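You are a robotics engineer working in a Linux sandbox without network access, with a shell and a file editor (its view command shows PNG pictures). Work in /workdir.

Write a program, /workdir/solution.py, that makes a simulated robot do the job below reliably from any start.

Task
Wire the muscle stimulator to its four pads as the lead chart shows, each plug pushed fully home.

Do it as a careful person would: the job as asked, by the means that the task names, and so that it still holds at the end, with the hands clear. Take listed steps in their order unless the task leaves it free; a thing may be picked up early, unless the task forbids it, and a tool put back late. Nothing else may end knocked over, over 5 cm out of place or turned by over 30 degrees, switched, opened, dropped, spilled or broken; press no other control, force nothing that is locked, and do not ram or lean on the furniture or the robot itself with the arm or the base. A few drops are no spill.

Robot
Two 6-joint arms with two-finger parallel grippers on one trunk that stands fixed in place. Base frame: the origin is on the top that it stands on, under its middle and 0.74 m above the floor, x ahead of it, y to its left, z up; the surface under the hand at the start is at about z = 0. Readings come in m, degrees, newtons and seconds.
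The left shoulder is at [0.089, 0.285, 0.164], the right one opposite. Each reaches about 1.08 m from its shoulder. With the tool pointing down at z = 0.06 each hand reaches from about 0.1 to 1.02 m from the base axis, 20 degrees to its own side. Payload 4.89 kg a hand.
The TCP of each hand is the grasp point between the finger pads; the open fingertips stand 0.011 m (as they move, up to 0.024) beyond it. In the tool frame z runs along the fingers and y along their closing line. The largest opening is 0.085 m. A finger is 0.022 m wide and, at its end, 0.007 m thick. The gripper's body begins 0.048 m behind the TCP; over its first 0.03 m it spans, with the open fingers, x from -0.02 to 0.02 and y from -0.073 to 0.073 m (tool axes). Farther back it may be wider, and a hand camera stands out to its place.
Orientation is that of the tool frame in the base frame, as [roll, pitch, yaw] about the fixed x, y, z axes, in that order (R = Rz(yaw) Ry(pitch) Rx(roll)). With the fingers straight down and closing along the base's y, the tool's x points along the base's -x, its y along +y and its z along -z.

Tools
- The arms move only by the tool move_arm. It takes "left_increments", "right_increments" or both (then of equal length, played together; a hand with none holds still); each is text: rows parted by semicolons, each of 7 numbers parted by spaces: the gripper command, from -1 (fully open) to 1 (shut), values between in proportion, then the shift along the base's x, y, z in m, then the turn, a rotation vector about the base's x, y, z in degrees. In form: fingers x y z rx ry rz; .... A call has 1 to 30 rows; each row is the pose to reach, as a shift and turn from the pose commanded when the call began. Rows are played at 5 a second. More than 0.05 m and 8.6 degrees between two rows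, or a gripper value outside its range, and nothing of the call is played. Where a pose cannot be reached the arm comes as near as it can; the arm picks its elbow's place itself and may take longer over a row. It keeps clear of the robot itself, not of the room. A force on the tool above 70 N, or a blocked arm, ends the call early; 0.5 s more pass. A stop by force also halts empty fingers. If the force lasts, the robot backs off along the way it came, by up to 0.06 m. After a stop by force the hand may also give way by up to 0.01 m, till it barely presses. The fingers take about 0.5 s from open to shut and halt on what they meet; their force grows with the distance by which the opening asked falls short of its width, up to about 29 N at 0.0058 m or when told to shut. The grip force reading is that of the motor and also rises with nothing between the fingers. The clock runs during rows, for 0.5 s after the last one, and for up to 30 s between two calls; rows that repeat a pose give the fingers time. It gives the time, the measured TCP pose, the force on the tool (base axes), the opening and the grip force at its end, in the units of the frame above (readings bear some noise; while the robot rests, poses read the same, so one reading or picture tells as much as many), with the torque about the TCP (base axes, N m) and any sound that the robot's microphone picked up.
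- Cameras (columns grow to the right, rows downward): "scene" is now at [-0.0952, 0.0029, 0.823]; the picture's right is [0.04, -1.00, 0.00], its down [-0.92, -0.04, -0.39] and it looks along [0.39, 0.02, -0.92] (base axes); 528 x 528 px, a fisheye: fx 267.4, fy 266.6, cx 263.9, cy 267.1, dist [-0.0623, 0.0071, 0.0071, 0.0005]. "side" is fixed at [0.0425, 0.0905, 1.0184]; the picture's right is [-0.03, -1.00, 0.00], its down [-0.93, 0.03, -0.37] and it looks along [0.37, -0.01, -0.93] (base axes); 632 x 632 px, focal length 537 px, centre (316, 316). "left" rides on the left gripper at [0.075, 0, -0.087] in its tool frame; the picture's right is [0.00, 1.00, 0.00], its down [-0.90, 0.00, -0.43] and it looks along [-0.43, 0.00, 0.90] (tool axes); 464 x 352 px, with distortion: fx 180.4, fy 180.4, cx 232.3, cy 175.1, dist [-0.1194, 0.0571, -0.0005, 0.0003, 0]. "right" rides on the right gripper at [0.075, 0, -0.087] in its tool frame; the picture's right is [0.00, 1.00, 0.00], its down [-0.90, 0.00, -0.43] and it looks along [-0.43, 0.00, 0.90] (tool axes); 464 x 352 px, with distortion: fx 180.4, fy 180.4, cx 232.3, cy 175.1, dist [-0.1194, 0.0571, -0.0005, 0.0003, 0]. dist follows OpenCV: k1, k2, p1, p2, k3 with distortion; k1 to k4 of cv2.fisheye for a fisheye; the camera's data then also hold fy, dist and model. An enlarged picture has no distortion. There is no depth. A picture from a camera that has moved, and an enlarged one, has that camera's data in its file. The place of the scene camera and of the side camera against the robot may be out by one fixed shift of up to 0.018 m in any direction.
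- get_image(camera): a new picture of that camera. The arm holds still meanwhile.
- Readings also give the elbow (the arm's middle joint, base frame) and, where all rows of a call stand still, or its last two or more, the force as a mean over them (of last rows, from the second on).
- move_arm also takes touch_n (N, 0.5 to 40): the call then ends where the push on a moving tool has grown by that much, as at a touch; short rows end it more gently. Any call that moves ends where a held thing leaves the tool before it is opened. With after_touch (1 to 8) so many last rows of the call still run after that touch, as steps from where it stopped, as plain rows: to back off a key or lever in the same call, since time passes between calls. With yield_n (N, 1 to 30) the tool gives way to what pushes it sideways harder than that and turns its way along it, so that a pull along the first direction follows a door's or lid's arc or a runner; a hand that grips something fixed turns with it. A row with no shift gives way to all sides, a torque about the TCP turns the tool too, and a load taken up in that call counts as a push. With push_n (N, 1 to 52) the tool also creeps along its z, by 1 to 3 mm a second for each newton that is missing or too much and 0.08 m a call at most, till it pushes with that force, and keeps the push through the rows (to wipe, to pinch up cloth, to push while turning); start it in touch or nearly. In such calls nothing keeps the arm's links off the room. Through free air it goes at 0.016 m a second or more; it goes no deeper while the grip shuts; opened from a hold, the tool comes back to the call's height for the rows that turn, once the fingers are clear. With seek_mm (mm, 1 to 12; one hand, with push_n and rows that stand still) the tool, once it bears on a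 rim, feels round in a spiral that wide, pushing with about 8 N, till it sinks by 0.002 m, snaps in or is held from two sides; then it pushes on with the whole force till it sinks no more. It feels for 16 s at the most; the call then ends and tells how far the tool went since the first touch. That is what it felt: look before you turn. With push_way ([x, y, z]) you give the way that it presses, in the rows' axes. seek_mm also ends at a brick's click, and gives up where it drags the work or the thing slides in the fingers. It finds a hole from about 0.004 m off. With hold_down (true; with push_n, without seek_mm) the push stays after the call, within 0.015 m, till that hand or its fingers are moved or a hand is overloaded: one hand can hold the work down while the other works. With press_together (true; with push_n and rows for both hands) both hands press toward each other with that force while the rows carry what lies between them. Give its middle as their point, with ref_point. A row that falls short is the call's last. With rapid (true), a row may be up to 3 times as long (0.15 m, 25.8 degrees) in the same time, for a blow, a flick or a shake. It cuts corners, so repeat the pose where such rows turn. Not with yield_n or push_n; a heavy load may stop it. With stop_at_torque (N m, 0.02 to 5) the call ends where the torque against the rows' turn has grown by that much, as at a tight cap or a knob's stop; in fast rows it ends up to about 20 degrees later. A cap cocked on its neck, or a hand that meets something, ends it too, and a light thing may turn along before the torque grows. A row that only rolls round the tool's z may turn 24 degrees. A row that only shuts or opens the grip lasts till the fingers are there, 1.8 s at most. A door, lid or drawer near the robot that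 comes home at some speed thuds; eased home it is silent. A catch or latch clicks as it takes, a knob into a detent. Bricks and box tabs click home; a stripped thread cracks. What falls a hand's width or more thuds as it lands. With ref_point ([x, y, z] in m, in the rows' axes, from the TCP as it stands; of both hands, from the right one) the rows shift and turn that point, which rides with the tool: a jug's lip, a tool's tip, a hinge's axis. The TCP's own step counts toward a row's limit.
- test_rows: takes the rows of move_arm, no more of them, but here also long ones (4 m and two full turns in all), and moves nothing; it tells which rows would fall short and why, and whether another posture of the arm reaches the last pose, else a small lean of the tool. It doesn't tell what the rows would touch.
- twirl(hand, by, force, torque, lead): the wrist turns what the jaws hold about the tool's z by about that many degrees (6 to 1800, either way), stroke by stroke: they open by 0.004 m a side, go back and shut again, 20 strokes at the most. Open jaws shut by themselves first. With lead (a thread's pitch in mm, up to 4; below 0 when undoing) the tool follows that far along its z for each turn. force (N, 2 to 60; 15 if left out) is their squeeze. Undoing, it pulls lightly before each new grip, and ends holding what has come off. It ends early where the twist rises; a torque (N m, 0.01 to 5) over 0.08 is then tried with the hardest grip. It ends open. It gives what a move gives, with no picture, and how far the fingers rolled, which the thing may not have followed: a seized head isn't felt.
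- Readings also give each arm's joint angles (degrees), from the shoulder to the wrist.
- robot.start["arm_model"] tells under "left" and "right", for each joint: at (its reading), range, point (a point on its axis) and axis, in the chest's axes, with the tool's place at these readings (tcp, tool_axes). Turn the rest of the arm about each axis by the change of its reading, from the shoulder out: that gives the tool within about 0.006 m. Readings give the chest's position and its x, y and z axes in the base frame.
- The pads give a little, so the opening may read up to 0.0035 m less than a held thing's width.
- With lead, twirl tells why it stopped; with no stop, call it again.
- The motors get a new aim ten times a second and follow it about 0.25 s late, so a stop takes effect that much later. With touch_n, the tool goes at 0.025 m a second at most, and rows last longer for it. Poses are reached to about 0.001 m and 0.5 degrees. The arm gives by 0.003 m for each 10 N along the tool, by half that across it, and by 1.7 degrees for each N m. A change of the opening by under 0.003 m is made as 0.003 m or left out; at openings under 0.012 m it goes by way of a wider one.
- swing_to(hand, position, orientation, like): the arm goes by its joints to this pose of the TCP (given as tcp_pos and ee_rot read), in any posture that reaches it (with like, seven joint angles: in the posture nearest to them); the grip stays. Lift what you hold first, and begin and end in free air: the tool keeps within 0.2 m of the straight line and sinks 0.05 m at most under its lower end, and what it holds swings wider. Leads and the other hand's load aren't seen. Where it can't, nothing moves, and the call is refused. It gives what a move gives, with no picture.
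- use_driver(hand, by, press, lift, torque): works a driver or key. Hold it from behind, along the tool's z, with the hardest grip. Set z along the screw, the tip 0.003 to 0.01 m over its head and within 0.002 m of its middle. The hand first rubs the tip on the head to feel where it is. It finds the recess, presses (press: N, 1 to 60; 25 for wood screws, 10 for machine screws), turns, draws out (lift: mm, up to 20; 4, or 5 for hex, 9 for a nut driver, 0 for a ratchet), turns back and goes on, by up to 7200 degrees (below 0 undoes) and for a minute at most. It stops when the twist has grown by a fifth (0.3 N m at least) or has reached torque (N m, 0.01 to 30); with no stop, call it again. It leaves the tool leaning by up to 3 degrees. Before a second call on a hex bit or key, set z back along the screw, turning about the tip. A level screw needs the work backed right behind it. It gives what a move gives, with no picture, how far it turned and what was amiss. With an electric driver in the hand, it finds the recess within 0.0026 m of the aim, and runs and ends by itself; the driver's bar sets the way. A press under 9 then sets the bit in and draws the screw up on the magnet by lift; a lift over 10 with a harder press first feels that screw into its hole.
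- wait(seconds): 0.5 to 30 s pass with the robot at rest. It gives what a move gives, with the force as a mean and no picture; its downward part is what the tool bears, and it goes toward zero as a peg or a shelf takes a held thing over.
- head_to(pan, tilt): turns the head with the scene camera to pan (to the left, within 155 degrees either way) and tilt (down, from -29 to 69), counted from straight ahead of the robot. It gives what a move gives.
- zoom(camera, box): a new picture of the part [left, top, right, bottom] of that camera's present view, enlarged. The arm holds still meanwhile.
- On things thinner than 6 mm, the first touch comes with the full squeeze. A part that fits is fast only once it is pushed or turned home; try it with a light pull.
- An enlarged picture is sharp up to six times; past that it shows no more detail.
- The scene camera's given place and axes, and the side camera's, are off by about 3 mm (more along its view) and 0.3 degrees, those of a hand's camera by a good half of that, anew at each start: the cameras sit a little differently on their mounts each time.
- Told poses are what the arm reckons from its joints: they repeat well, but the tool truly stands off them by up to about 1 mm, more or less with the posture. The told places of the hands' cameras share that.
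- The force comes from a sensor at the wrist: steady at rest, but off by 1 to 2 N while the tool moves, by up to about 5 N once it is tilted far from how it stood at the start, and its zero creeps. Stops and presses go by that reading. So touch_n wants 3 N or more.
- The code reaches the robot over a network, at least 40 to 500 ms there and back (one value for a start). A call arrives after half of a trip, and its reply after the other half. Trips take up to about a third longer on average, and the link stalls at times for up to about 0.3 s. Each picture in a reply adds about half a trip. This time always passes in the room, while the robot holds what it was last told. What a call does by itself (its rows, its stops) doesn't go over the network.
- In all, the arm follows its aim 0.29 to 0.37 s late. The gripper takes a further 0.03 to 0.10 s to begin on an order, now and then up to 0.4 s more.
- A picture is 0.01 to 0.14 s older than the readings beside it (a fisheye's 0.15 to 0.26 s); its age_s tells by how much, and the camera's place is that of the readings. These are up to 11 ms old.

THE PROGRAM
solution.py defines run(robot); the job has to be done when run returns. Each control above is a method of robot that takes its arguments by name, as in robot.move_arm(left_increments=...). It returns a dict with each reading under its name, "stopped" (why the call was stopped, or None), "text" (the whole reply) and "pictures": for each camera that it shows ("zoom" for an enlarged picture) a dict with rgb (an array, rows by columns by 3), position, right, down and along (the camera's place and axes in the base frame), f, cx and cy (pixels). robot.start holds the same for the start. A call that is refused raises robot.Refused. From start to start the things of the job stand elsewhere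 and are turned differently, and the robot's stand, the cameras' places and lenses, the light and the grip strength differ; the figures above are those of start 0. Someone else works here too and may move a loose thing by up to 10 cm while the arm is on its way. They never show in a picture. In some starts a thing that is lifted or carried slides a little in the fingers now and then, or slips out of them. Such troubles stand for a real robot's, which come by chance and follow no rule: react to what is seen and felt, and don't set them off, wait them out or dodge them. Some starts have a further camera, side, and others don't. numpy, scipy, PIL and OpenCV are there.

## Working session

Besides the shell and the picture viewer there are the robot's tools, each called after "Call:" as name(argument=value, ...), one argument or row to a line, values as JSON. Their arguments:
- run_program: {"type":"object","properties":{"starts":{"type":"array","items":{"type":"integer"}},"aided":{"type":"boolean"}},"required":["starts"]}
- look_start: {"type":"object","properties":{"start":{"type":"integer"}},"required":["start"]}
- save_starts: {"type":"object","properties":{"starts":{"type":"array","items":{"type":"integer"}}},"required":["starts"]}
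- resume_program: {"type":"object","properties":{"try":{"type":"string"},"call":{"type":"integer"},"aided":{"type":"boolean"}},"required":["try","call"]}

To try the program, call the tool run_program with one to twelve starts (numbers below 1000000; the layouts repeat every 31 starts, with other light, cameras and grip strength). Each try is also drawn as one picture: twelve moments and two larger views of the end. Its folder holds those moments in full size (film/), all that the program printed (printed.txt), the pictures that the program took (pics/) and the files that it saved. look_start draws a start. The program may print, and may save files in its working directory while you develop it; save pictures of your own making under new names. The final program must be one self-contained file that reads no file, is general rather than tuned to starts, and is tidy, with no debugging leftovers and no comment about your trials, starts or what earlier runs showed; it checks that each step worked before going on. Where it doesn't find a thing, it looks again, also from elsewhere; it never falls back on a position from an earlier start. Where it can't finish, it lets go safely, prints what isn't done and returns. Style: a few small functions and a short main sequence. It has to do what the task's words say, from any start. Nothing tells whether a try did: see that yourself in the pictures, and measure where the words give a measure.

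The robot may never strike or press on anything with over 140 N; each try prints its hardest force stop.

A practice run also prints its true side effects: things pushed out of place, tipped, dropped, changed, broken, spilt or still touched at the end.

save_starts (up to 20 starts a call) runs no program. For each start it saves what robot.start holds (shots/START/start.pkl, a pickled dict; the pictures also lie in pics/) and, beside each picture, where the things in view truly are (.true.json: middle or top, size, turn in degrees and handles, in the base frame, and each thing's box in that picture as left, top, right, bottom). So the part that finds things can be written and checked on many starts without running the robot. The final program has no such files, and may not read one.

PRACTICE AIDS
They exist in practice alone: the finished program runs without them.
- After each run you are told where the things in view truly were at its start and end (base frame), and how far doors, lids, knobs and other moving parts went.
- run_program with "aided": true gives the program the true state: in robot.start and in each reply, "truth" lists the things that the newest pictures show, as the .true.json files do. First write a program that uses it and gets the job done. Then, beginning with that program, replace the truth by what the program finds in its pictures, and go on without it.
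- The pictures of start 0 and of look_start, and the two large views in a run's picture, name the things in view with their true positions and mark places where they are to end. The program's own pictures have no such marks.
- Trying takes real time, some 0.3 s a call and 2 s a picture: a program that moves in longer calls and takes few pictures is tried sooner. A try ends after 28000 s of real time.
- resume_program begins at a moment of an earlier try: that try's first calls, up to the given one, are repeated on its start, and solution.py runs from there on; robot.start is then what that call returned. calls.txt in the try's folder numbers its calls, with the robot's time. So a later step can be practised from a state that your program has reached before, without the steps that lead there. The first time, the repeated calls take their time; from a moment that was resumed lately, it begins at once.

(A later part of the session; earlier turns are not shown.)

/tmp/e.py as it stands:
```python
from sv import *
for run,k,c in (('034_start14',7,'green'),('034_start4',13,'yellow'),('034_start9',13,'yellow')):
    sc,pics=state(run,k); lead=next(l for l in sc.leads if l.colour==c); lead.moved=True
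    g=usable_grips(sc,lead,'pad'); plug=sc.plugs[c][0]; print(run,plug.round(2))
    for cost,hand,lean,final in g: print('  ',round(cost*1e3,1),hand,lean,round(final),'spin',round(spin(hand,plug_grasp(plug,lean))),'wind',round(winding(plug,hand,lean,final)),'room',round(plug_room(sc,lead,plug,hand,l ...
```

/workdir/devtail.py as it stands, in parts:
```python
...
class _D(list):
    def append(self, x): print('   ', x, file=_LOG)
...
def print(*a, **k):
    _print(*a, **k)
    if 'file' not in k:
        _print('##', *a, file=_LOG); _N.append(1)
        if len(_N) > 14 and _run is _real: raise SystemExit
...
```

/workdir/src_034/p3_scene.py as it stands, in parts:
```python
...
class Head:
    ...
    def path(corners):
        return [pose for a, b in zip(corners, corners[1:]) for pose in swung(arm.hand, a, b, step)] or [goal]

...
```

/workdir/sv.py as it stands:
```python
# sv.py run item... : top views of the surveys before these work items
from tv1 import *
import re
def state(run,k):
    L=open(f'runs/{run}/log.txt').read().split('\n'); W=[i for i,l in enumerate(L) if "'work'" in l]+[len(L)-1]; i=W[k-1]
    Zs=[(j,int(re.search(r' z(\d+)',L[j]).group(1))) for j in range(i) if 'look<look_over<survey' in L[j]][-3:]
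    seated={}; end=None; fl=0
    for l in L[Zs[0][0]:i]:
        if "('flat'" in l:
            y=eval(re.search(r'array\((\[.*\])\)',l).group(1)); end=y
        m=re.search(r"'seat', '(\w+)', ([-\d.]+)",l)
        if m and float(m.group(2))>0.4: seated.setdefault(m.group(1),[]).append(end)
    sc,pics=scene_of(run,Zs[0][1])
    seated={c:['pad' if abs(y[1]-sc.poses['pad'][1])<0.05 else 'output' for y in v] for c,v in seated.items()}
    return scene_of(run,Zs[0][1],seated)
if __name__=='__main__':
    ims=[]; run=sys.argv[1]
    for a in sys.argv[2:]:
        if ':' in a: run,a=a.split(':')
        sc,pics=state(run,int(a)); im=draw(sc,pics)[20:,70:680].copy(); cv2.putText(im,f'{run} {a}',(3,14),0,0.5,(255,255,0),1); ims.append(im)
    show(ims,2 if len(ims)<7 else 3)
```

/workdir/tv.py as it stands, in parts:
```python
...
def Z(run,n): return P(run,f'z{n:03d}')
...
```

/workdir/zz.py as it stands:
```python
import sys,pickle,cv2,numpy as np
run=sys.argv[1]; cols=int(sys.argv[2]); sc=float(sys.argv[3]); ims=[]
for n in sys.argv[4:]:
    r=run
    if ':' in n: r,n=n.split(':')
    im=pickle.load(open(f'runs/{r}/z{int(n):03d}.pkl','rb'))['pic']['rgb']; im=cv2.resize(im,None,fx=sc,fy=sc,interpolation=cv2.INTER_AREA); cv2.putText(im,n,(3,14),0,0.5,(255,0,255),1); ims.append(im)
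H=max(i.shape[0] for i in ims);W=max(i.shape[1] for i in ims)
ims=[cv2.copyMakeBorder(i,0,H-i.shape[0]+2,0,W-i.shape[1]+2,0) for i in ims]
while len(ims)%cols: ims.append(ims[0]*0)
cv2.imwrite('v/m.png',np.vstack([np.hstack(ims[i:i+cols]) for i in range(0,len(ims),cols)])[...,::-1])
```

```bash
cd /workdir && cp /tmp/e.py q.py && python q.py
```

```text
034_start14 [ 0.4  0.8  0.  70. ]
   1.0 right 48 60 spin 0 wind 60 room -1000 None
   2.0 right 55 85 spin 0 wind 85 room -1000 None
   2.5 right 42 51 spin 0 wind 51 room -1000 None
   4.5 left 48 -45 spin 116 wind 161 room -988 ([-51, 37, 148, 231, 104, -167], [116, 29, 104, -5, 160, 166, 106, 73, 148, 55, 647, 331])
   5.5 left 42 -46 spin 114 wind 161 room -988 ([-52, 30, 147, 218, 102, -166], [115, 31, 110, 21, 164, 169, 129, 88, 170, 72, 646, 329])
   5.8 right 36 53 spin 0 wind 53 room -1000 None
   6.5 left 55 -44 spin 118 wind 162 room -988 ([-49, 45, 147, 246, 107, -168], [116, 27, 99, -37, 155, 161, 83, 62, 124, 36, 649, 332])
   8.5 left 36 -90 spin 113 wind 203 room -988 ([-53, 24, 146, 205, 100, -166], [108, 32, 117, 46, 166, 170, 135, 103, 193, 87, 620, 328])
034_start4 [ 0.5  0.6  0.  50. ]
   0.5 right 48 73 spin 0 wind 73 room -1000 None
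   2.0 right 55 86 spin 0 wind 86 room -1000 None
   3.0 left 48 185 spin 0 wind 185 room -1000 None
   4.0 right 42 1 spin 0 wind 1 room -1000 None
   4.5 left 42 -20 spin 0 wind 20 room -1000 None
   4.5 left 55 170 spin 0 wind 170 room -1000 None
   6.5 left 36 -24 spin 0 wind 24 room -1000 None
   6.5 right 36 -24 spin 0 wind 24 room -1000 None
034_start9 [  0.4   0.4   0.  110. ]
   0.0 left 48 82 spin 59 wind 23 room -16 ([13, 20, 126, 115, 128, -45], [180, 29, 74, -16, 191, 231, 239, 67, 283, 80, 107, 209, 142, 210, 259, 89, 369, 209])
   2.0 left 55 84 spin 54 wind 30 room -19 ([15, 24, 123, 107, 132, -39], [192, 27, 56, -17, 172, 211, 230, 66, 265, 77, 102, 191, 136, 210, 263, 77, 370, 208])
   2.5 left 42 51 spin 62 wind 11 room -16 ([11, 17, 129, 121, 125, -51], [170, 31, 91, -16, 208, 250, 249, 69, 300, 84, 112, 225, 148, 206, 253, 99, 368, 207])
   2.5 right 48 23 spin -80 wind 103 room -22 ([46, 54, 80, 160, 48, 126], [242, 29, -6, -16, 109, 134, 159, 67, 159, 80, 107, 111, 92, 475, 302, 145, 215, 127])
   2.5 right 55 105 spin -84 wind 189 room -29 ([44, 56, 81, 168, 42, 128], [242, 27, -11, -17, 80, 111, 151, 66, 144, 77, 102, 96, 81, 464, 288, 140, 215, 140])
   3.5 right 42 26 spin -77 wind 104 room -22 ([47, 53, 78, 153, 53, 125], [241, 31, -7, -16, 134, 156, 170, 69, 173, 84, 112, 129, 106, 488, 311, 148, 212, 116])
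   4.5 left 36 53 spin 65 wind 12 room -17 ([9, 13, 132, 126, 121, -56], [162, 32, 112, -17, 222, 266, 260, 71, 317, 89, 118, 242, 154, 188, 247, 110, 368, 204])
   5.5 right 36 30 spin -75 wind 105 room -18 ([49, 52, 75, 146, 59, 124], [234, 32, -9, -17, 158, 177, 185, 71, 187, 89, 118, 149, 122, 503, 319, 150, 208, 106])
```

```bash
cd /workdir && cat > sq.py <<'EOF'
import re,sys,glob,os
for d in sorted(sum((glob.glob(f'runs/{a}*') for a in sys.argv[1:]),[])):
    if not os.path.exists(d+'/log.txt'): continue
    seq={}; cur=None; order=''
    for l in open(d+'/log.txt'):
        m=re.search(r"'work', '(\w+)', \[(.*?)\], '(\w+)', array\(\[(.*?)\]\), (.*)",l)
        if m:
            cur=m[1]; a={'move_lead':'m','slide_back':'s','push_again':'a','tug_cord':'t'}.get(m[3]) or ('P' if m[5].startswith("('pad'") else 'O')+re.search(r"'(left|right)'",m[5])[1][0]
            seq.setdefault(cur,[]).append(a); order+=cur[0] if not order or order[-1]!=cur[0] else ''
        elif l.startswith('##') and cur and l[3:].startswith(cur) and 'no room to move' not in l and 'no room to take' not in l: seq[cur][-1]+='!'
    print(d[5:].ljust(12),order[:10].ljust(10),' | '.join((c[0]+': '+' '.join(v))[:46] for c,v in seq.items()))
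EOF
python sq.py 028 030 033 034
```

```text
028_start1   grby       g: m Ol Or | r: m m Ol Or | b: Ol Ol | y: m Ol Or
028_start14  grgrybrb   g: s m Or! m Or | r: m Ol Ol! Ol! m m! m m! m! m! m! m! m! m! m  | y: m Ol Or | b: Or a Ol a a a a a a
028_start6   grbgyb     g: s m! m m Ol! Ol! | r: Ol Ol! Ol! a! | b: m Ol m Ol! Ol! m Ol! a! a! a! | y: m! m Ol m Ol! Ol!
028_start8   rbygrg     r: m m Ol! m Or | b: m Ol Ol | y: m Ol Or | g: m Or Or
030_start14  grybr      g: s m Ol m Pl | r: m Pr! Pr Ol! Ol! m Ol! Ol! | y: m Ol! Ol m m m Pl | b: Pr Ol
030_start3   grby       g: m Or Pr | r: Pr Ol | b: m Pr Or | y: m Ol Pr
030_start5   rbygr      r: s Pr Ol! Ol t! t t! t t! t! t! t! t! t t! t | b: m Pl Ol | y: Ol m Pl | g: m Ol Pl! Pl
030_start6   grby       g: s m Pr m Or | r: Pl Ol | b: Pl Ol | y: Ol! m! m Ol! Ol! Ol a! a! Ol! Ol! m Ol Pl
033_start14  grybrbrbgr g: m s Ol a a a a! m! | r: m Pr m!! m!! m! m!! | y: m Ol! Ol! | b: Pr Ol a
033_start20  rbrbrgy    r: s m m m Pr! Ol! Ol!! m! | b: m Pr | g: m Pr Or | y: m Pl
033_start4   grgbgbyg   g: m Ol Pl m!! m!! m! m! | r: Pr Or | b: Pl Or | y: m Pr Or
033_start9   g          g: m! m Or Pl
034_start14  g          g: m s m Ol m m m m m m m m m m m m m m m m m 
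034_start20  rbgyg      r: s m Pr Ol | b: Pl Or | g: m Pr Or a a a | y: m m Pl Or
034_start4   grby       g: m Ol Pl | r: m Pl Or | b: Pl Or | y: m Ol m m m m m m m m m m m m m m m m m m m 
034_start9   grby       g: m! m Or Pl | r: m Pl Or | b: m Pl Or | y: m Ol m Pl! Pl! m Pl
```

View /workdir/runs/034_start20/film.png

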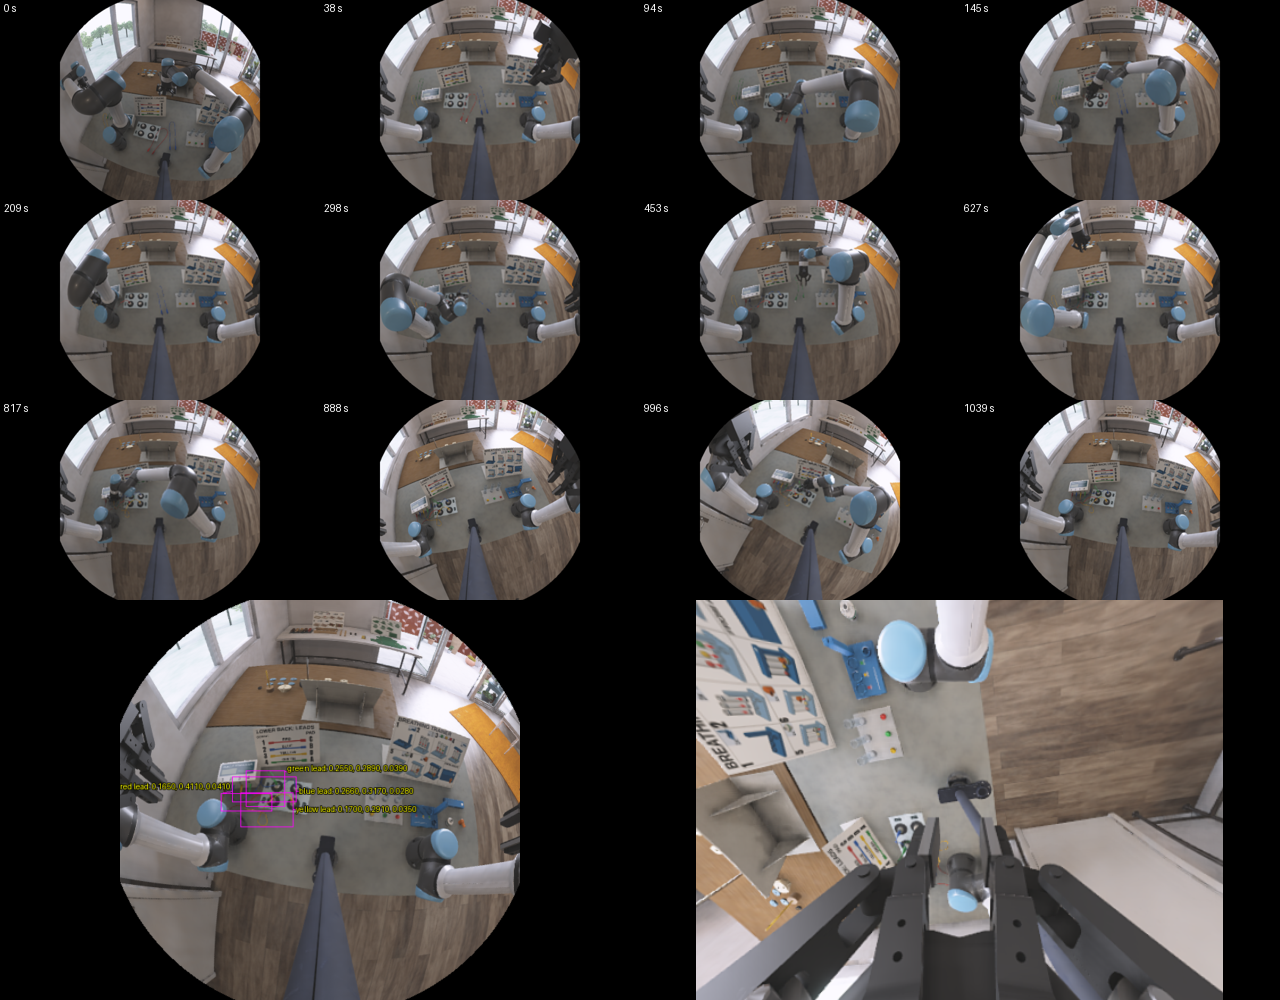

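```bash
cd /workdir && python sv.py 034_start20 4 5 7 10 13 17; ls runs/034_start20/film; cat seg.sh
```

```text
00_0s.png
01_38s.png
02_94s.png
03_145s.png
04_209s.png
05_298s.png
06_453s.png
07_627s.png
08_817s.png
09_888s.png
10_996s.png
11_1039s.png
#!/bin/bash
# seg.sh run k [k2] : log of the k-th work item
a=$(grep -n "'work'" runs/$1/log.txt | sed -n "$2p" | cut -d: -f1); k2=${3:-$2}; b=$(grep -n "'work'" runs/$1/log.txt | sed -n "$((k2+1))p" | cut -d: -f1)
sed -n "$a,$((${b:-99999}-1))p" runs/$1/log.txt | grep -v -E "look_over|^    \('(pad|output)', np|'gap'.*\(0.0\)" | sed -E "s/<take_step//; s/<run//g; s/array//g; s/np.float64//g; s/the commanded pose.*//; s/\['hardest[^]]*\]//; s/ +/ /g" | cut -c1-${W:-200}
```

View /workdir/v/m.png

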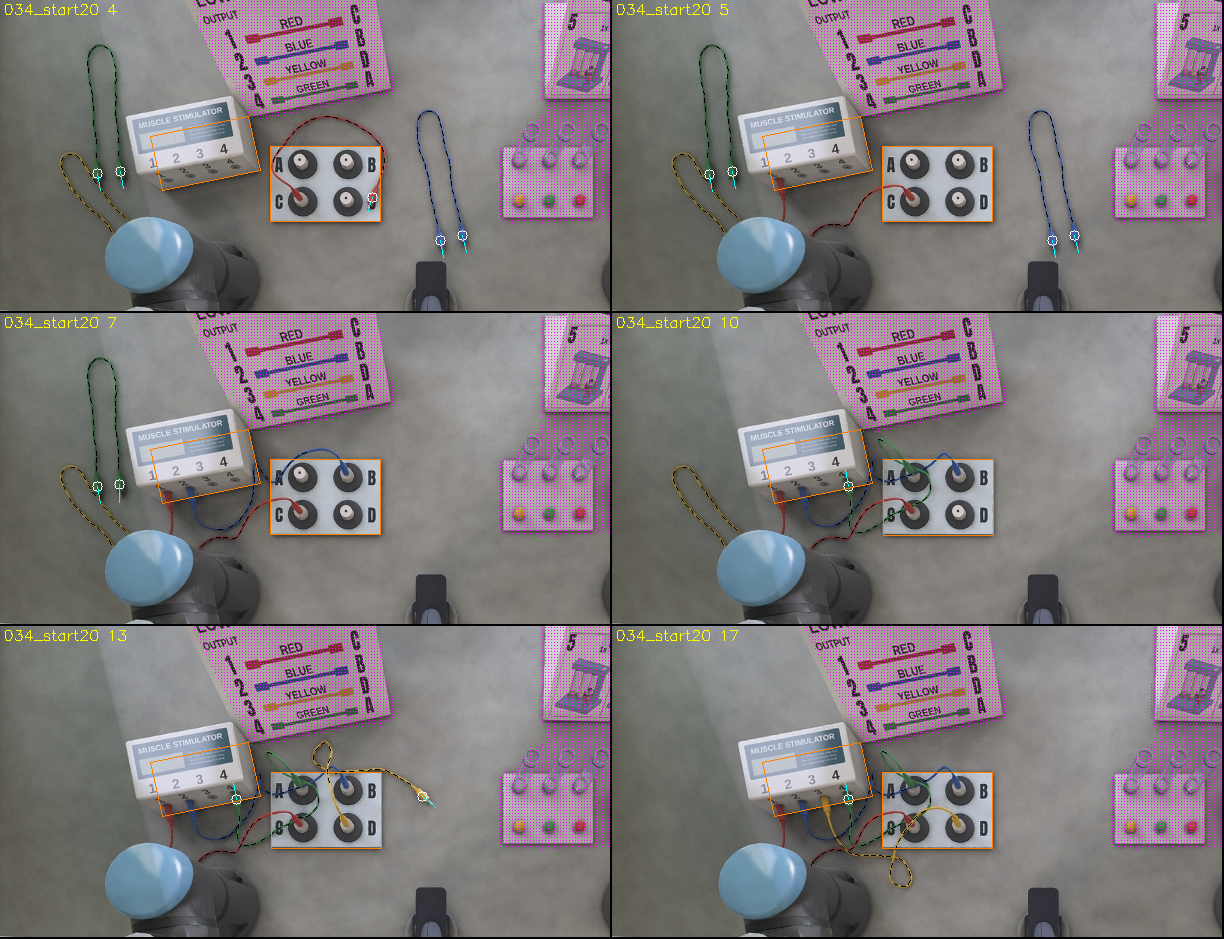

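```bash
cd /workdir && W=190 ./seg.sh 034_start20 8 | grep -E "pushed|peck|push<|seat|hold|aside|flat"; echo; grep -E "'seat'|'work'|##" runs/034_start20/log.txt | sed -E "s/array//g; s/ +/ /g" | cut -c1-100 | awk '/work|##/{printf "\n%s\n",$0; next}{printf "%s",$0}' | sed "s/'seat', //g" | tail -42; W=190 ./seg.sh 034_start20 14 | grep -v "'seat'"
```

```text
 ('hold', ([-0.0043, 0. , 0.0211]), ([0.7061, 0. , 0.7081]))
224 z076 look<check_hold<pick_plug right real 609
 ('aside', 0.25, 0.2, 0.1)
 ('flat', (0.8), ([ 0.2533, 0.2087, 0.0006, -0.3597, -0.2075, -0.0562]))
 ('flat', (0.74), ([ 0.2533, 0.2085, 0.0008, -0.1726, -0.0562, -0.0093]))
229 z079 look<check_hold<plug_in right real 634
 ('aside', -0.18, -0.13, -0.6)
 ('peck', (0, 0), 1.7, (([-0.0047, -0.0001, 0.0207]), ([0.7061, 0. , 0.7081])))
 ('peck', (0, 1.6), 0.6, (([-0.0047, -0.0001, 0.0207]), ([0.7061, 0. , 0.7081])))
 ('peck', (0, -1.6), 5.0, (([-0.0047, -0.0001, 0.0207]), ([0.7061, 0. , 0.7081])))
245 t500 push<push_home<plug_in r [0.2958 0.235 0.0547] [-180, 46, -74] F [-1.0, 0.6, 2.7] w 0.0121 29.2 row 12 (right hand): TOUCH; the
 ('pushed', 13.3, ([-0.7019, -0.4727, -0.896 ]))
253 z085 look<check_seats<survey scene real 756
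 ('flat', (0.73), ([ 0.252 , 0.2084, 0.0007, -0.0737, 0.0919, -0.1996]))
 ('seat', 'red', 0.82, -1.0, 0.82)
 ('seat', 'blue', 0.8, -0.2, 0.8)
 ('seat', 'green', 0.78, 3.0, 0.73)
254 z086 look<check_seats<survey scene real 757
 ('flat', (1.0), ([ 0.3123, 0.4482, 0.0029, 10.7168, 0.0177, -0.3521]))
 ('seat', 'red', 0.81, 0.3, 0.81)
 ('seat', 'blue', 0.85, -0.5, 0.85)

 ('red', 0.82, -1.0, 0.82) ('blue', 0.8, -0.2, 0.8) ('green', 0.78, 3.0, 0.73) ('red', 0.81, 0.3, 0.81) ('blue', 0.85, -0.5, 0.85)
 ('work', 'green', ['output'], 'plug_in', ([ 0.267, 0.046, 0. , 250. ]), ('output', 'right', -5))
 ('red', 0.81, -1.0, 0.81) ('blue', 0.76, 0.0, 0.76) ('green', 0.44, 2.0, 0.42) ('red', 0.8, 0.3, 0.8) ('blue', 0.84, -0.7, 0.84) ('green', 0.4, -1.7, 0.4)
 ('work', 'yellow', ['pad', 'output'], 'move_lead', ([ 0.2685, 0.73 , 0. , 30. ]), '')
 ('red', 0.82, -0.7, 0.82) ('blue', 0.77, 0.3, 0.77) ('green', 0.45, 2.3, 0.41) ('red', 0.84, 0.5, 0.84) ('blue', 0.85, -0.7, 0.85) ('green', 0.38, -1.7, 0.38)
 ('work', 'yellow', ['pad', 'output'], 'move_lead', ([ 0.5475, -0.0755, 0. , 100. ]), '')
 ('red', 0.81, -0.7, 0.81) ('blue', 0.77, 0.3, 0.77) ('green', 0.44, 2.3, 0.4) ('red', 0.82, 0.3, 0.82) ('blue', 0.85, -0.7, 0.85) ('green', 0.39, -1.7, 0.39)
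 ('work', 'yellow', ['pad', 'output'], 'plug_in', ([ 0.2955, -0.02 , 0. , 160. ]), ('pad', 'left', 4
 ('red', 0.81, -0.7, 0.81) ('blue', 0.81, 0.3, 0.81) ('yellow', 0.77, 0.5, 0.77) ('green', 0.45, 1.8, 0.44) ('red', 0.83, 0.3, 0.83) ('blue', 0.83, -0.7, 0.83) ('green', 0.36, -1.7, 0.36)
 ('work', 'yellow', ['output'], 'plug_in', ([ 0.2805, 0.016 , 0. , 230. ]), ('output', 'right', -5))
 ('red', 0.81, -0.7, 0.81) ('blue', 0.76, 0.3, 0.76) ('yellow', 0.77, 0.8, 0.77) ('green', 0.46, 1.8, 0.45) ('red', 0.84, 0.3, 0.84) ('blue', 0.82, -0.7, 0.82) ('yellow', 0.53, -0.5, 0.53) ('green', 0.36, -1.7, 0.36)
## red lead: there is no room to take it

## no lead can be worked on
 ('red', 0.78, -0.5, 0.78) ('blue', 0.71, 0.0, 0.71) ('yellow', 0.8, 0.8, 0.8) ('green', 0.61, 7.0, 0.51) ('red', 0.71, 0.5, 0.71) ('blue', 0.86, -0.7, 0.86) ('yellow', 0.7, -0.5, 0.7) ('green', 0.54, -1.5, 0.54)
## red lead: there is no room to take it

## no lead can be worked on
 ('red', 0.82, -1.2, 0.82) ('blue', 0.72, 0.3, 0.72) ('yellow', 0.78, 1.0, 0.78) ('green', 0.47, 1.3, 0.47) ('red', 0.74, 0.8, 0.74) ('blue', 0.89, -0.5, 0.89) ('yellow', 0.7, -0.2, 0.7) ('green', 0.81, -0.5, 0.81)
## red lead: there is no room to take it

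## no lead can be worked on
 ('red', 0.76, -0.5, 0.76) ('blue', 0.7, 0.0, 0.7) ('yellow', 0.79, 1.0, 0.79) ('green', 0.66, 5.5, 0.43) ('red', 0.74, 0.5, 0.74) ('blue', 0.9, -0.5, 0.9) ('yellow', 0.61, -0.5, 0.61) ('green', 0.77, -1.0, 0.77)
 ('work', 'green', ['pad'], 'push_again', ([0.287, 0.255, 0.028]), '')
 ('red', 0.77, -0.5, 0.77) ('blue', 0.7, 0.0, 0.7) ('yellow', 0.76, 1.0, 0.76) ('green', 0.63, 6.5, 0.49) ('red', 0.74, 0.5, 0.74) ('blue', 0.9, -0.5, 0.9) ('yellow', 0.59, -0.5, 0.59) ('green', 0.74, -0.7, 0.74)
 ('work', 'green', ['pad'], 'push_again', ([0.287, 0.255, 0.028]), '')
 ('red', 0.78, -0.5, 0.78) ('blue', 0.71, 0.3, 0.71) ('yellow', 0.78, 1.3, 0.78) ('green', 0.63, 6.5, 0.47) ('red', 0.77, 0.5, 0.77) ('blue', 0.9, -0.7, 0.9) ('yellow', 0.61, -0.5, 0.61) ('green', 0.79, -1.0, 0.79)
 ('work', 'green', ['pad'], 'push_again', ([0.287, 0.255, 0.028]), '')
 ('red', 0.77, -0.5, 0.77) ('blue', 0.7, 0.3, 0.7) ('yellow', 0.77, 1.3, 0.77) ('green', 0.49, 7.8, 0.48) ('red', 0.76, 0.5, 0.76) ('blue', 0.89, -0.5, 0.89) ('yellow', 0.62, -0.5, 0.62) ('green', 0.75, -1.0, 0.75)
## red lead: there is no room to take it

## no lead can be worked on
 ('red', 0.81, -0.7, 0.81) ('blue', 0.76, 0.3, 0.76) ('yellow', 0.76, 1.3, 0.75) ('green', 0.45, 1.8, 0.43) ('red', 0.83, 0.5, 0.83) ('blue', 0.81, -0.7, 0.81) ('yellow', 0.53, -0.2, 0.53) ('green', 0.3, -1.7, 0.3)
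## green lead: there is no room to move it

## no lead can be worked on
 ('red', 0.78, -0.5, 0.78) ('blue', 0.72, 0.0, 0.72) ('yellow', 0.76, 1.3, 0.76) ('green', 0.54, -0.2, 0.54) ('red', 0.81, 0.5, 0.81) ('blue', 0.86, -0.7, 0.86) ('yellow', 0.57, -0.5, 0.57)
## green lead: there is no room to move it

## no lead can be worked on

## Not done: the green lead into output 4
 ('work', 'green', ['pad'], 'push_again', ([0.287, 0.255, 0.028]), '')
439 t906 travel<carry<push_again r [0.216 0.1768 0.3724] [178, 25, -80] F [-0.6, 0.3, 0.3] w 0.0265 0.1 
440 t908 travel<carry<push_again r [0.2991 0.206 0.1873] [180, 28, -75] F [-0.6, 0.1, 1.2] w 0.0265 0.1 
441 z150 look<carry<push_again right real 1414
 ('flat', (0.68), ([ 0.2532, 0.2085, 0.0005, -0.3449, -0.146 , -0.0977]))
442 t910 take_aim<push_again r [0.2939 0.2355 0.1085] [180, 45, -75] F [0.4, 0.2, 1.1] w 0.0265 0.0 
443 z151 look<take_aim<push_again right real 1419
 ('flat', (0.55), ([ 0.2532, 0.2083, 0.0008, -0.1869, 0.0441, 0.0734]))
444 t912 push_again r [0.3016 0.2079 0.0881] [180, 45, -75] F [0.1, 0.7, 1.3] w 0.0265 0.1 
445 t915 push_again r [0.2946 0.2359 0.0601] [180, 45, -75] F [0.4, -0.2, 0.7] w 0.0265 0.0 
446 t916 grip<push_again r [0.2946 0.2358 0.0602] [-180, 45, -75] F [0.4, -0.2, 1.2] w 0.0121 29.1 
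447 t918 push<push_home<push_again r [0.295 0.2357 0.0587] [-180, 46, -75] F [-0.4, 0.4, 0.3] w 0.0121 29.3 row 8 (right hand): TOUCH; the 
 ('pushed', 9.3, ([-4.6602, -0.1616, 0.1199]))
448 t920 grip<push_home<push_again r [0.2949 0.2358 0.0589] [-180, 45, -75] F [-0.1, 0.4, 0.5] w 0.0167 0.1 
449 t921 grip<push_home<push_again r [0.295 0.2358 0.0589] [-180, 45, -75] F [-0.4, 0.8, 1.1] w 0.0121 29.5 
450 t924 push<push_home<push_again r [0.2953 0.2358 0.0539] [-179, 46, -74] F [-0.1, -0.1, 20.1] w 0.0121 28.9 
451 t925 push<push_home<push_again r [0.2954 0.2358 0.0541] [-180, 46, -75] F [0.3, 0.5, 2.8] w 0.0121 28.9 
 ('pushed', 13.8, ([-0.2202, -0.5619, 0.3345]))
452 t926 grip<let_go<push_home r [0.2954 0.2358 0.0541] [-180, 46, -75] F [0.5, 0.2, 1.5] w 0.0256 0.0 
453 t928 let_go<push_home<push_again r [0.3042 0.2008 0.1597] [-180, 46, -75] F [0.3, 0.1, 0.8] w 0.0259 0.1 
454 t933 travel<park<withdraw r [0.0297 0.0105 0.5911] [172, 14, -95] F [-0.3, 0.4, -0.3] w 0.0256 0.0 
455 t936 travel<park<withdraw r [-0.0401 -0.2133 0.6717] [-180, 0, -100] F [-0.5, -0.1, 0.2] w 0.0256 0.1 
459 z155 look<check_seats<survey scene real 1496
 ('flat', (0.66), ([ 0.2507, 0.2101, -0.0015, -0.0382, 0.2647, -0.1862]))
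460 z156 look<check_seats<survey scene real 1498
 ('flat', (1.0), ([ 0.3105, 0.4501, 0.0017, 10.7137, 0.0553, -0.2481]))
```

```bash
cd /workdir && cat > q.py <<'EOF'
from tv import *
run='034_start20'
for n in range(1,190):
    try: z=Z(run,n)
    except Exception: break
    T=[t for t in (z['truth'] or []) if 'plug' in t['name'] and t['centre'][2]>0.038 and t['centre'][2]<0.06]
    if 'check_seats' in z['who'] and T: print(n,[(t['name'][0],t['centre'][2],t.get('tilt'),t.get('foot_top_z')) for t in T])
EOF
python q.py | awk 'NR%2==1' | cut -c1-220; W=190 ./seg.sh 034_start20 8 | sed -n '12,45p' | cut -c1-170; python zz.py 034_start20 3 1.3 78 79 80 151 85 155
```

```text
32 [('r', 0.04, 1, [0.014, 0.066])]
43 [('r', 0.04, 0, [0.014, 0.066])]
55 [('r', 0.04, 0, [0.014, 0.066]), ('b', 0.041, 1, [0.015, 0.067])]
66 [('r', 0.04, 0, [0.014, 0.066]), ('b', 0.041, 1, [0.015, 0.067])]
73 [('r', 0.04, 0, [0.014, 0.066]), ('b', 0.041, 0, [0.015, 0.067])]
86 [('r', 0.04, 0, [0.014, 0.066]), ('b', 0.041, 0, [0.015, 0.067]), ('g', 0.043, 1, [0.016, 0.069])]
97 [('r', 0.04, 0, [0.014, 0.066]), ('b', 0.041, 0, [0.015, 0.067]), ('g', 0.043, 1, [0.017, 0.069])]
104 [('r', 0.04, 0, [0.014, 0.066]), ('b', 0.041, 0, [0.015, 0.067]), ('g', 0.043, 1, [0.017, 0.069])]
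111 [('r', 0.04, 0, [0.014, 0.066]), ('b', 0.041, 0, [0.015, 0.067]), ('g', 0.043, 1, [0.017, 0.069])]
123 [('r', 0.04, 0, [0.014, 0.066]), ('b', 0.041, 0, [0.015, 0.067]), ('y', 0.041, 1, [0.015, 0.068]), ('g', 0.043, 1, [0.017, 0.069])]
134 [('r', 0.04, 0, [0.014, 0.066]), ('b', 0.041, 0, [0.015, 0.067]), ('y', 0.041, 0, [0.015, 0.068]), ('g', 0.043, 1, [0.017, 0.069])]
139 [('r', 0.04, 0, [0.014, 0.066]), ('b', 0.041, 0, [0.015, 0.067]), ('y', 0.041, 0, [0.015, 0.068]), ('g', 0.043, 1, [0.017, 0.069])]
144 [('r', 0.04, 0, [0.014, 0.066]), ('b', 0.041, 0, [0.015, 0.067]), ('y', 0.041, 0, [0.015, 0.068]), ('g', 0.043, 1, [0.017, 0.069])]
149 [('r', 0.04, 0, [0.014, 0.066]), ('b', 0.041, 0, [0.015, 0.067]), ('y', 0.041, 0, [0.015, 0.068]), ('g', 0.043, 1, [0.017, 0.069])]
156 [('r', 0.04, 0, [0.014, 0.066]), ('b', 0.041, 0, [0.015, 0.067]), ('y', 0.041, 0, [0.015, 0.068]), ('g', 0.042, 1, [0.016, 0.069])]
163 [('r', 0.04, 0, [0.014, 0.066]), ('b', 0.041, 0, [0.015, 0.067]), ('y', 0.041, 0, [0.015, 0.068]), ('g', 0.042, 1, [0.016, 0.069])]
170 [('r', 0.04, 0, [0.014, 0.066]), ('b', 0.041, 0, [0.015, 0.067]), ('y', 0.041, 0, [0.015, 0.068]), ('g', 0.042, 1, [0.016, 0.068])]
175 [('r', 0.04, 0, [0.014, 0.066]), ('b', 0.041, 0, [0.015, 0.067]), ('y', 0.041, 0, [0.015, 0.068]), ('g', 0.042, 1, [0.016, 0.069])]
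180 [('r', 0.04, 0, [0.014, 0.066]), ('b', 0.041, 0, [0.015, 0.067]), ('y', 0.041, 0, [0.015, 0.068]), ('g', 0.042, 1, [0.016, 0.069])]
224 z076 look<check_hold<pick_plug right real 609
 ('plug', 0.68, ([ 0.0703, -0.2523, 0.1263, 0.027 , 0.052 , -0.0797]))
 ('aside', 0.25, 0.2, 0.1)
225 t466 travel<carry<plug_in r [0.3018 0.2043 0.1876] [-180, 28, -75] F [0.1, 0.1, 0.1] w 0.0121 28.4 
226 z077 look<carry<plug_in right real 625
 ('flat', (0.8), ([ 0.2533, 0.2087, 0.0006, -0.3597, -0.2075, -0.0562]))
227 t468 take_aim<plug_in r [0.2954 0.2363 0.1093] [-180, 45, -75] F [0.1, 0.0, 1.8] w 0.0121 29.0 
228 z078 look<take_aim<plug_in right real 633
 ('flat', (0.74), ([ 0.2533, 0.2085, 0.0008, -0.1726, -0.0562, -0.0093]))
229 z079 look<check_hold<plug_in right real 634
 ('plug', 0.6, ([-0.6369, 0.3788, -0.0102, 0.0214, -0.1358, -0.192 ]))
 ('aside', -0.18, -0.13, -0.6)
230 t470 plug_in r [0.2947 0.2365 0.0737] [-180, 45, -75] F [0.1, -0.1, 1.9] w 0.0121 28.8 
231 z080 look<cord_in_gap<shed_cords right real 642
 ('gap', 'blue', (38.8))
232 t476 shed_cords<plug_in r [0.2969 0.2278 0.0715] [180, 45, -76] F [0.2, -0.3, 0.7] w 0.0121 28.5 
233 t477 shed_cords<plug_in r [0.2946 0.2363 0.0724] [180, 45, -76] F [0.0, -0.1, 1.4] w 0.0121 29.4 
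234 z081 look<cord_in_gap<shed_cords right real 667
 ('gap', 'blue', (35.8))
235 t482 shed_cords<plug_in r [0.2925 0.244 0.0712] [-180, 45, -75] F [0.3, 0.6, 0.6] w 0.0121 28.8 
236 t484 shed_cords<plug_in r [0.2955 0.2359 0.0731] [-180, 45, -75] F [0.1, 0.5, 0.9] w 0.0121 28.9 
237 t485 find_hole<plug_in r [0.2951 0.2359 0.0709] [-180, 45, -75] F [0.1, 0.0, 0.9] w 0.0121 29.0 
238 t487 find_hole<plug_in r [0.2953 0.2357 0.0665] [-180, 45, -74] F [0.2, 0.3, 1.1] w 0.0121 28.5 row 9 (right hand): TOUCH; the 
 ('peck', (0, 0), 1.7, (([-0.0047, -0.0001, 0.0207]), ([0.7061, 0. , 0.7081])))
239 t488 find_hole<plug_in r [0.2939 0.2366 0.0731] [180, 45, -76] F [0.3, 0.1, 0.8] w 0.0121 29.3 
240 t490 find_hole<plug_in r [0.2941 0.2378 0.071 ] [180, 45, -76] F [0.2, 0.5, 1.3] w 0.0121 29.3 
241 t492 find_hole<plug_in r [0.294 0.2378 0.0677] [180, 45, -76] F [0.3, 0.2, 2.3] w 0.0121 29.4 row 8 (right hand): TOUCH; the 
 ('peck', (0, 1.6), 0.6, (([-0.0047, -0.0001, 0.0207]), ([0.7061, 0. , 0.7081])))
242 t493 find_hole<plug_in r [0.2948 0.2378 0.0733] [-180, 45, -75] F [-0.3, -0.2, 1.0] w 0.0121 29.5 
243 t494 find_hole<plug_in r [0.296 0.2342 0.0708] [-180, 45, -75] F [0.1, 0.2, 1.3] w 0.0121 28.7 
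244 t497 find_hole<plug_in r [0.2954 0.2348 0.0631] [-180, 45, -74] F [-1.4, -0.3, 6.5] w 0.0121 29.0 
 ('peck', (0, -1.6), 5.0, (([-0.0047, -0.0001, 0.0207]), ([0.7061, 0. , 0.7081])))
245 t500 push<push_home<plug_in r [0.2958 0.235 0.0547] [-180, 46, -74] F [-1.0, 0.6, 2.7] w 0.0121 29.2 row 12 (right hand): TOUCH; the
 ('pushed', 13.3, ([-0.7019, -0.4727, -0.896 ]))
```

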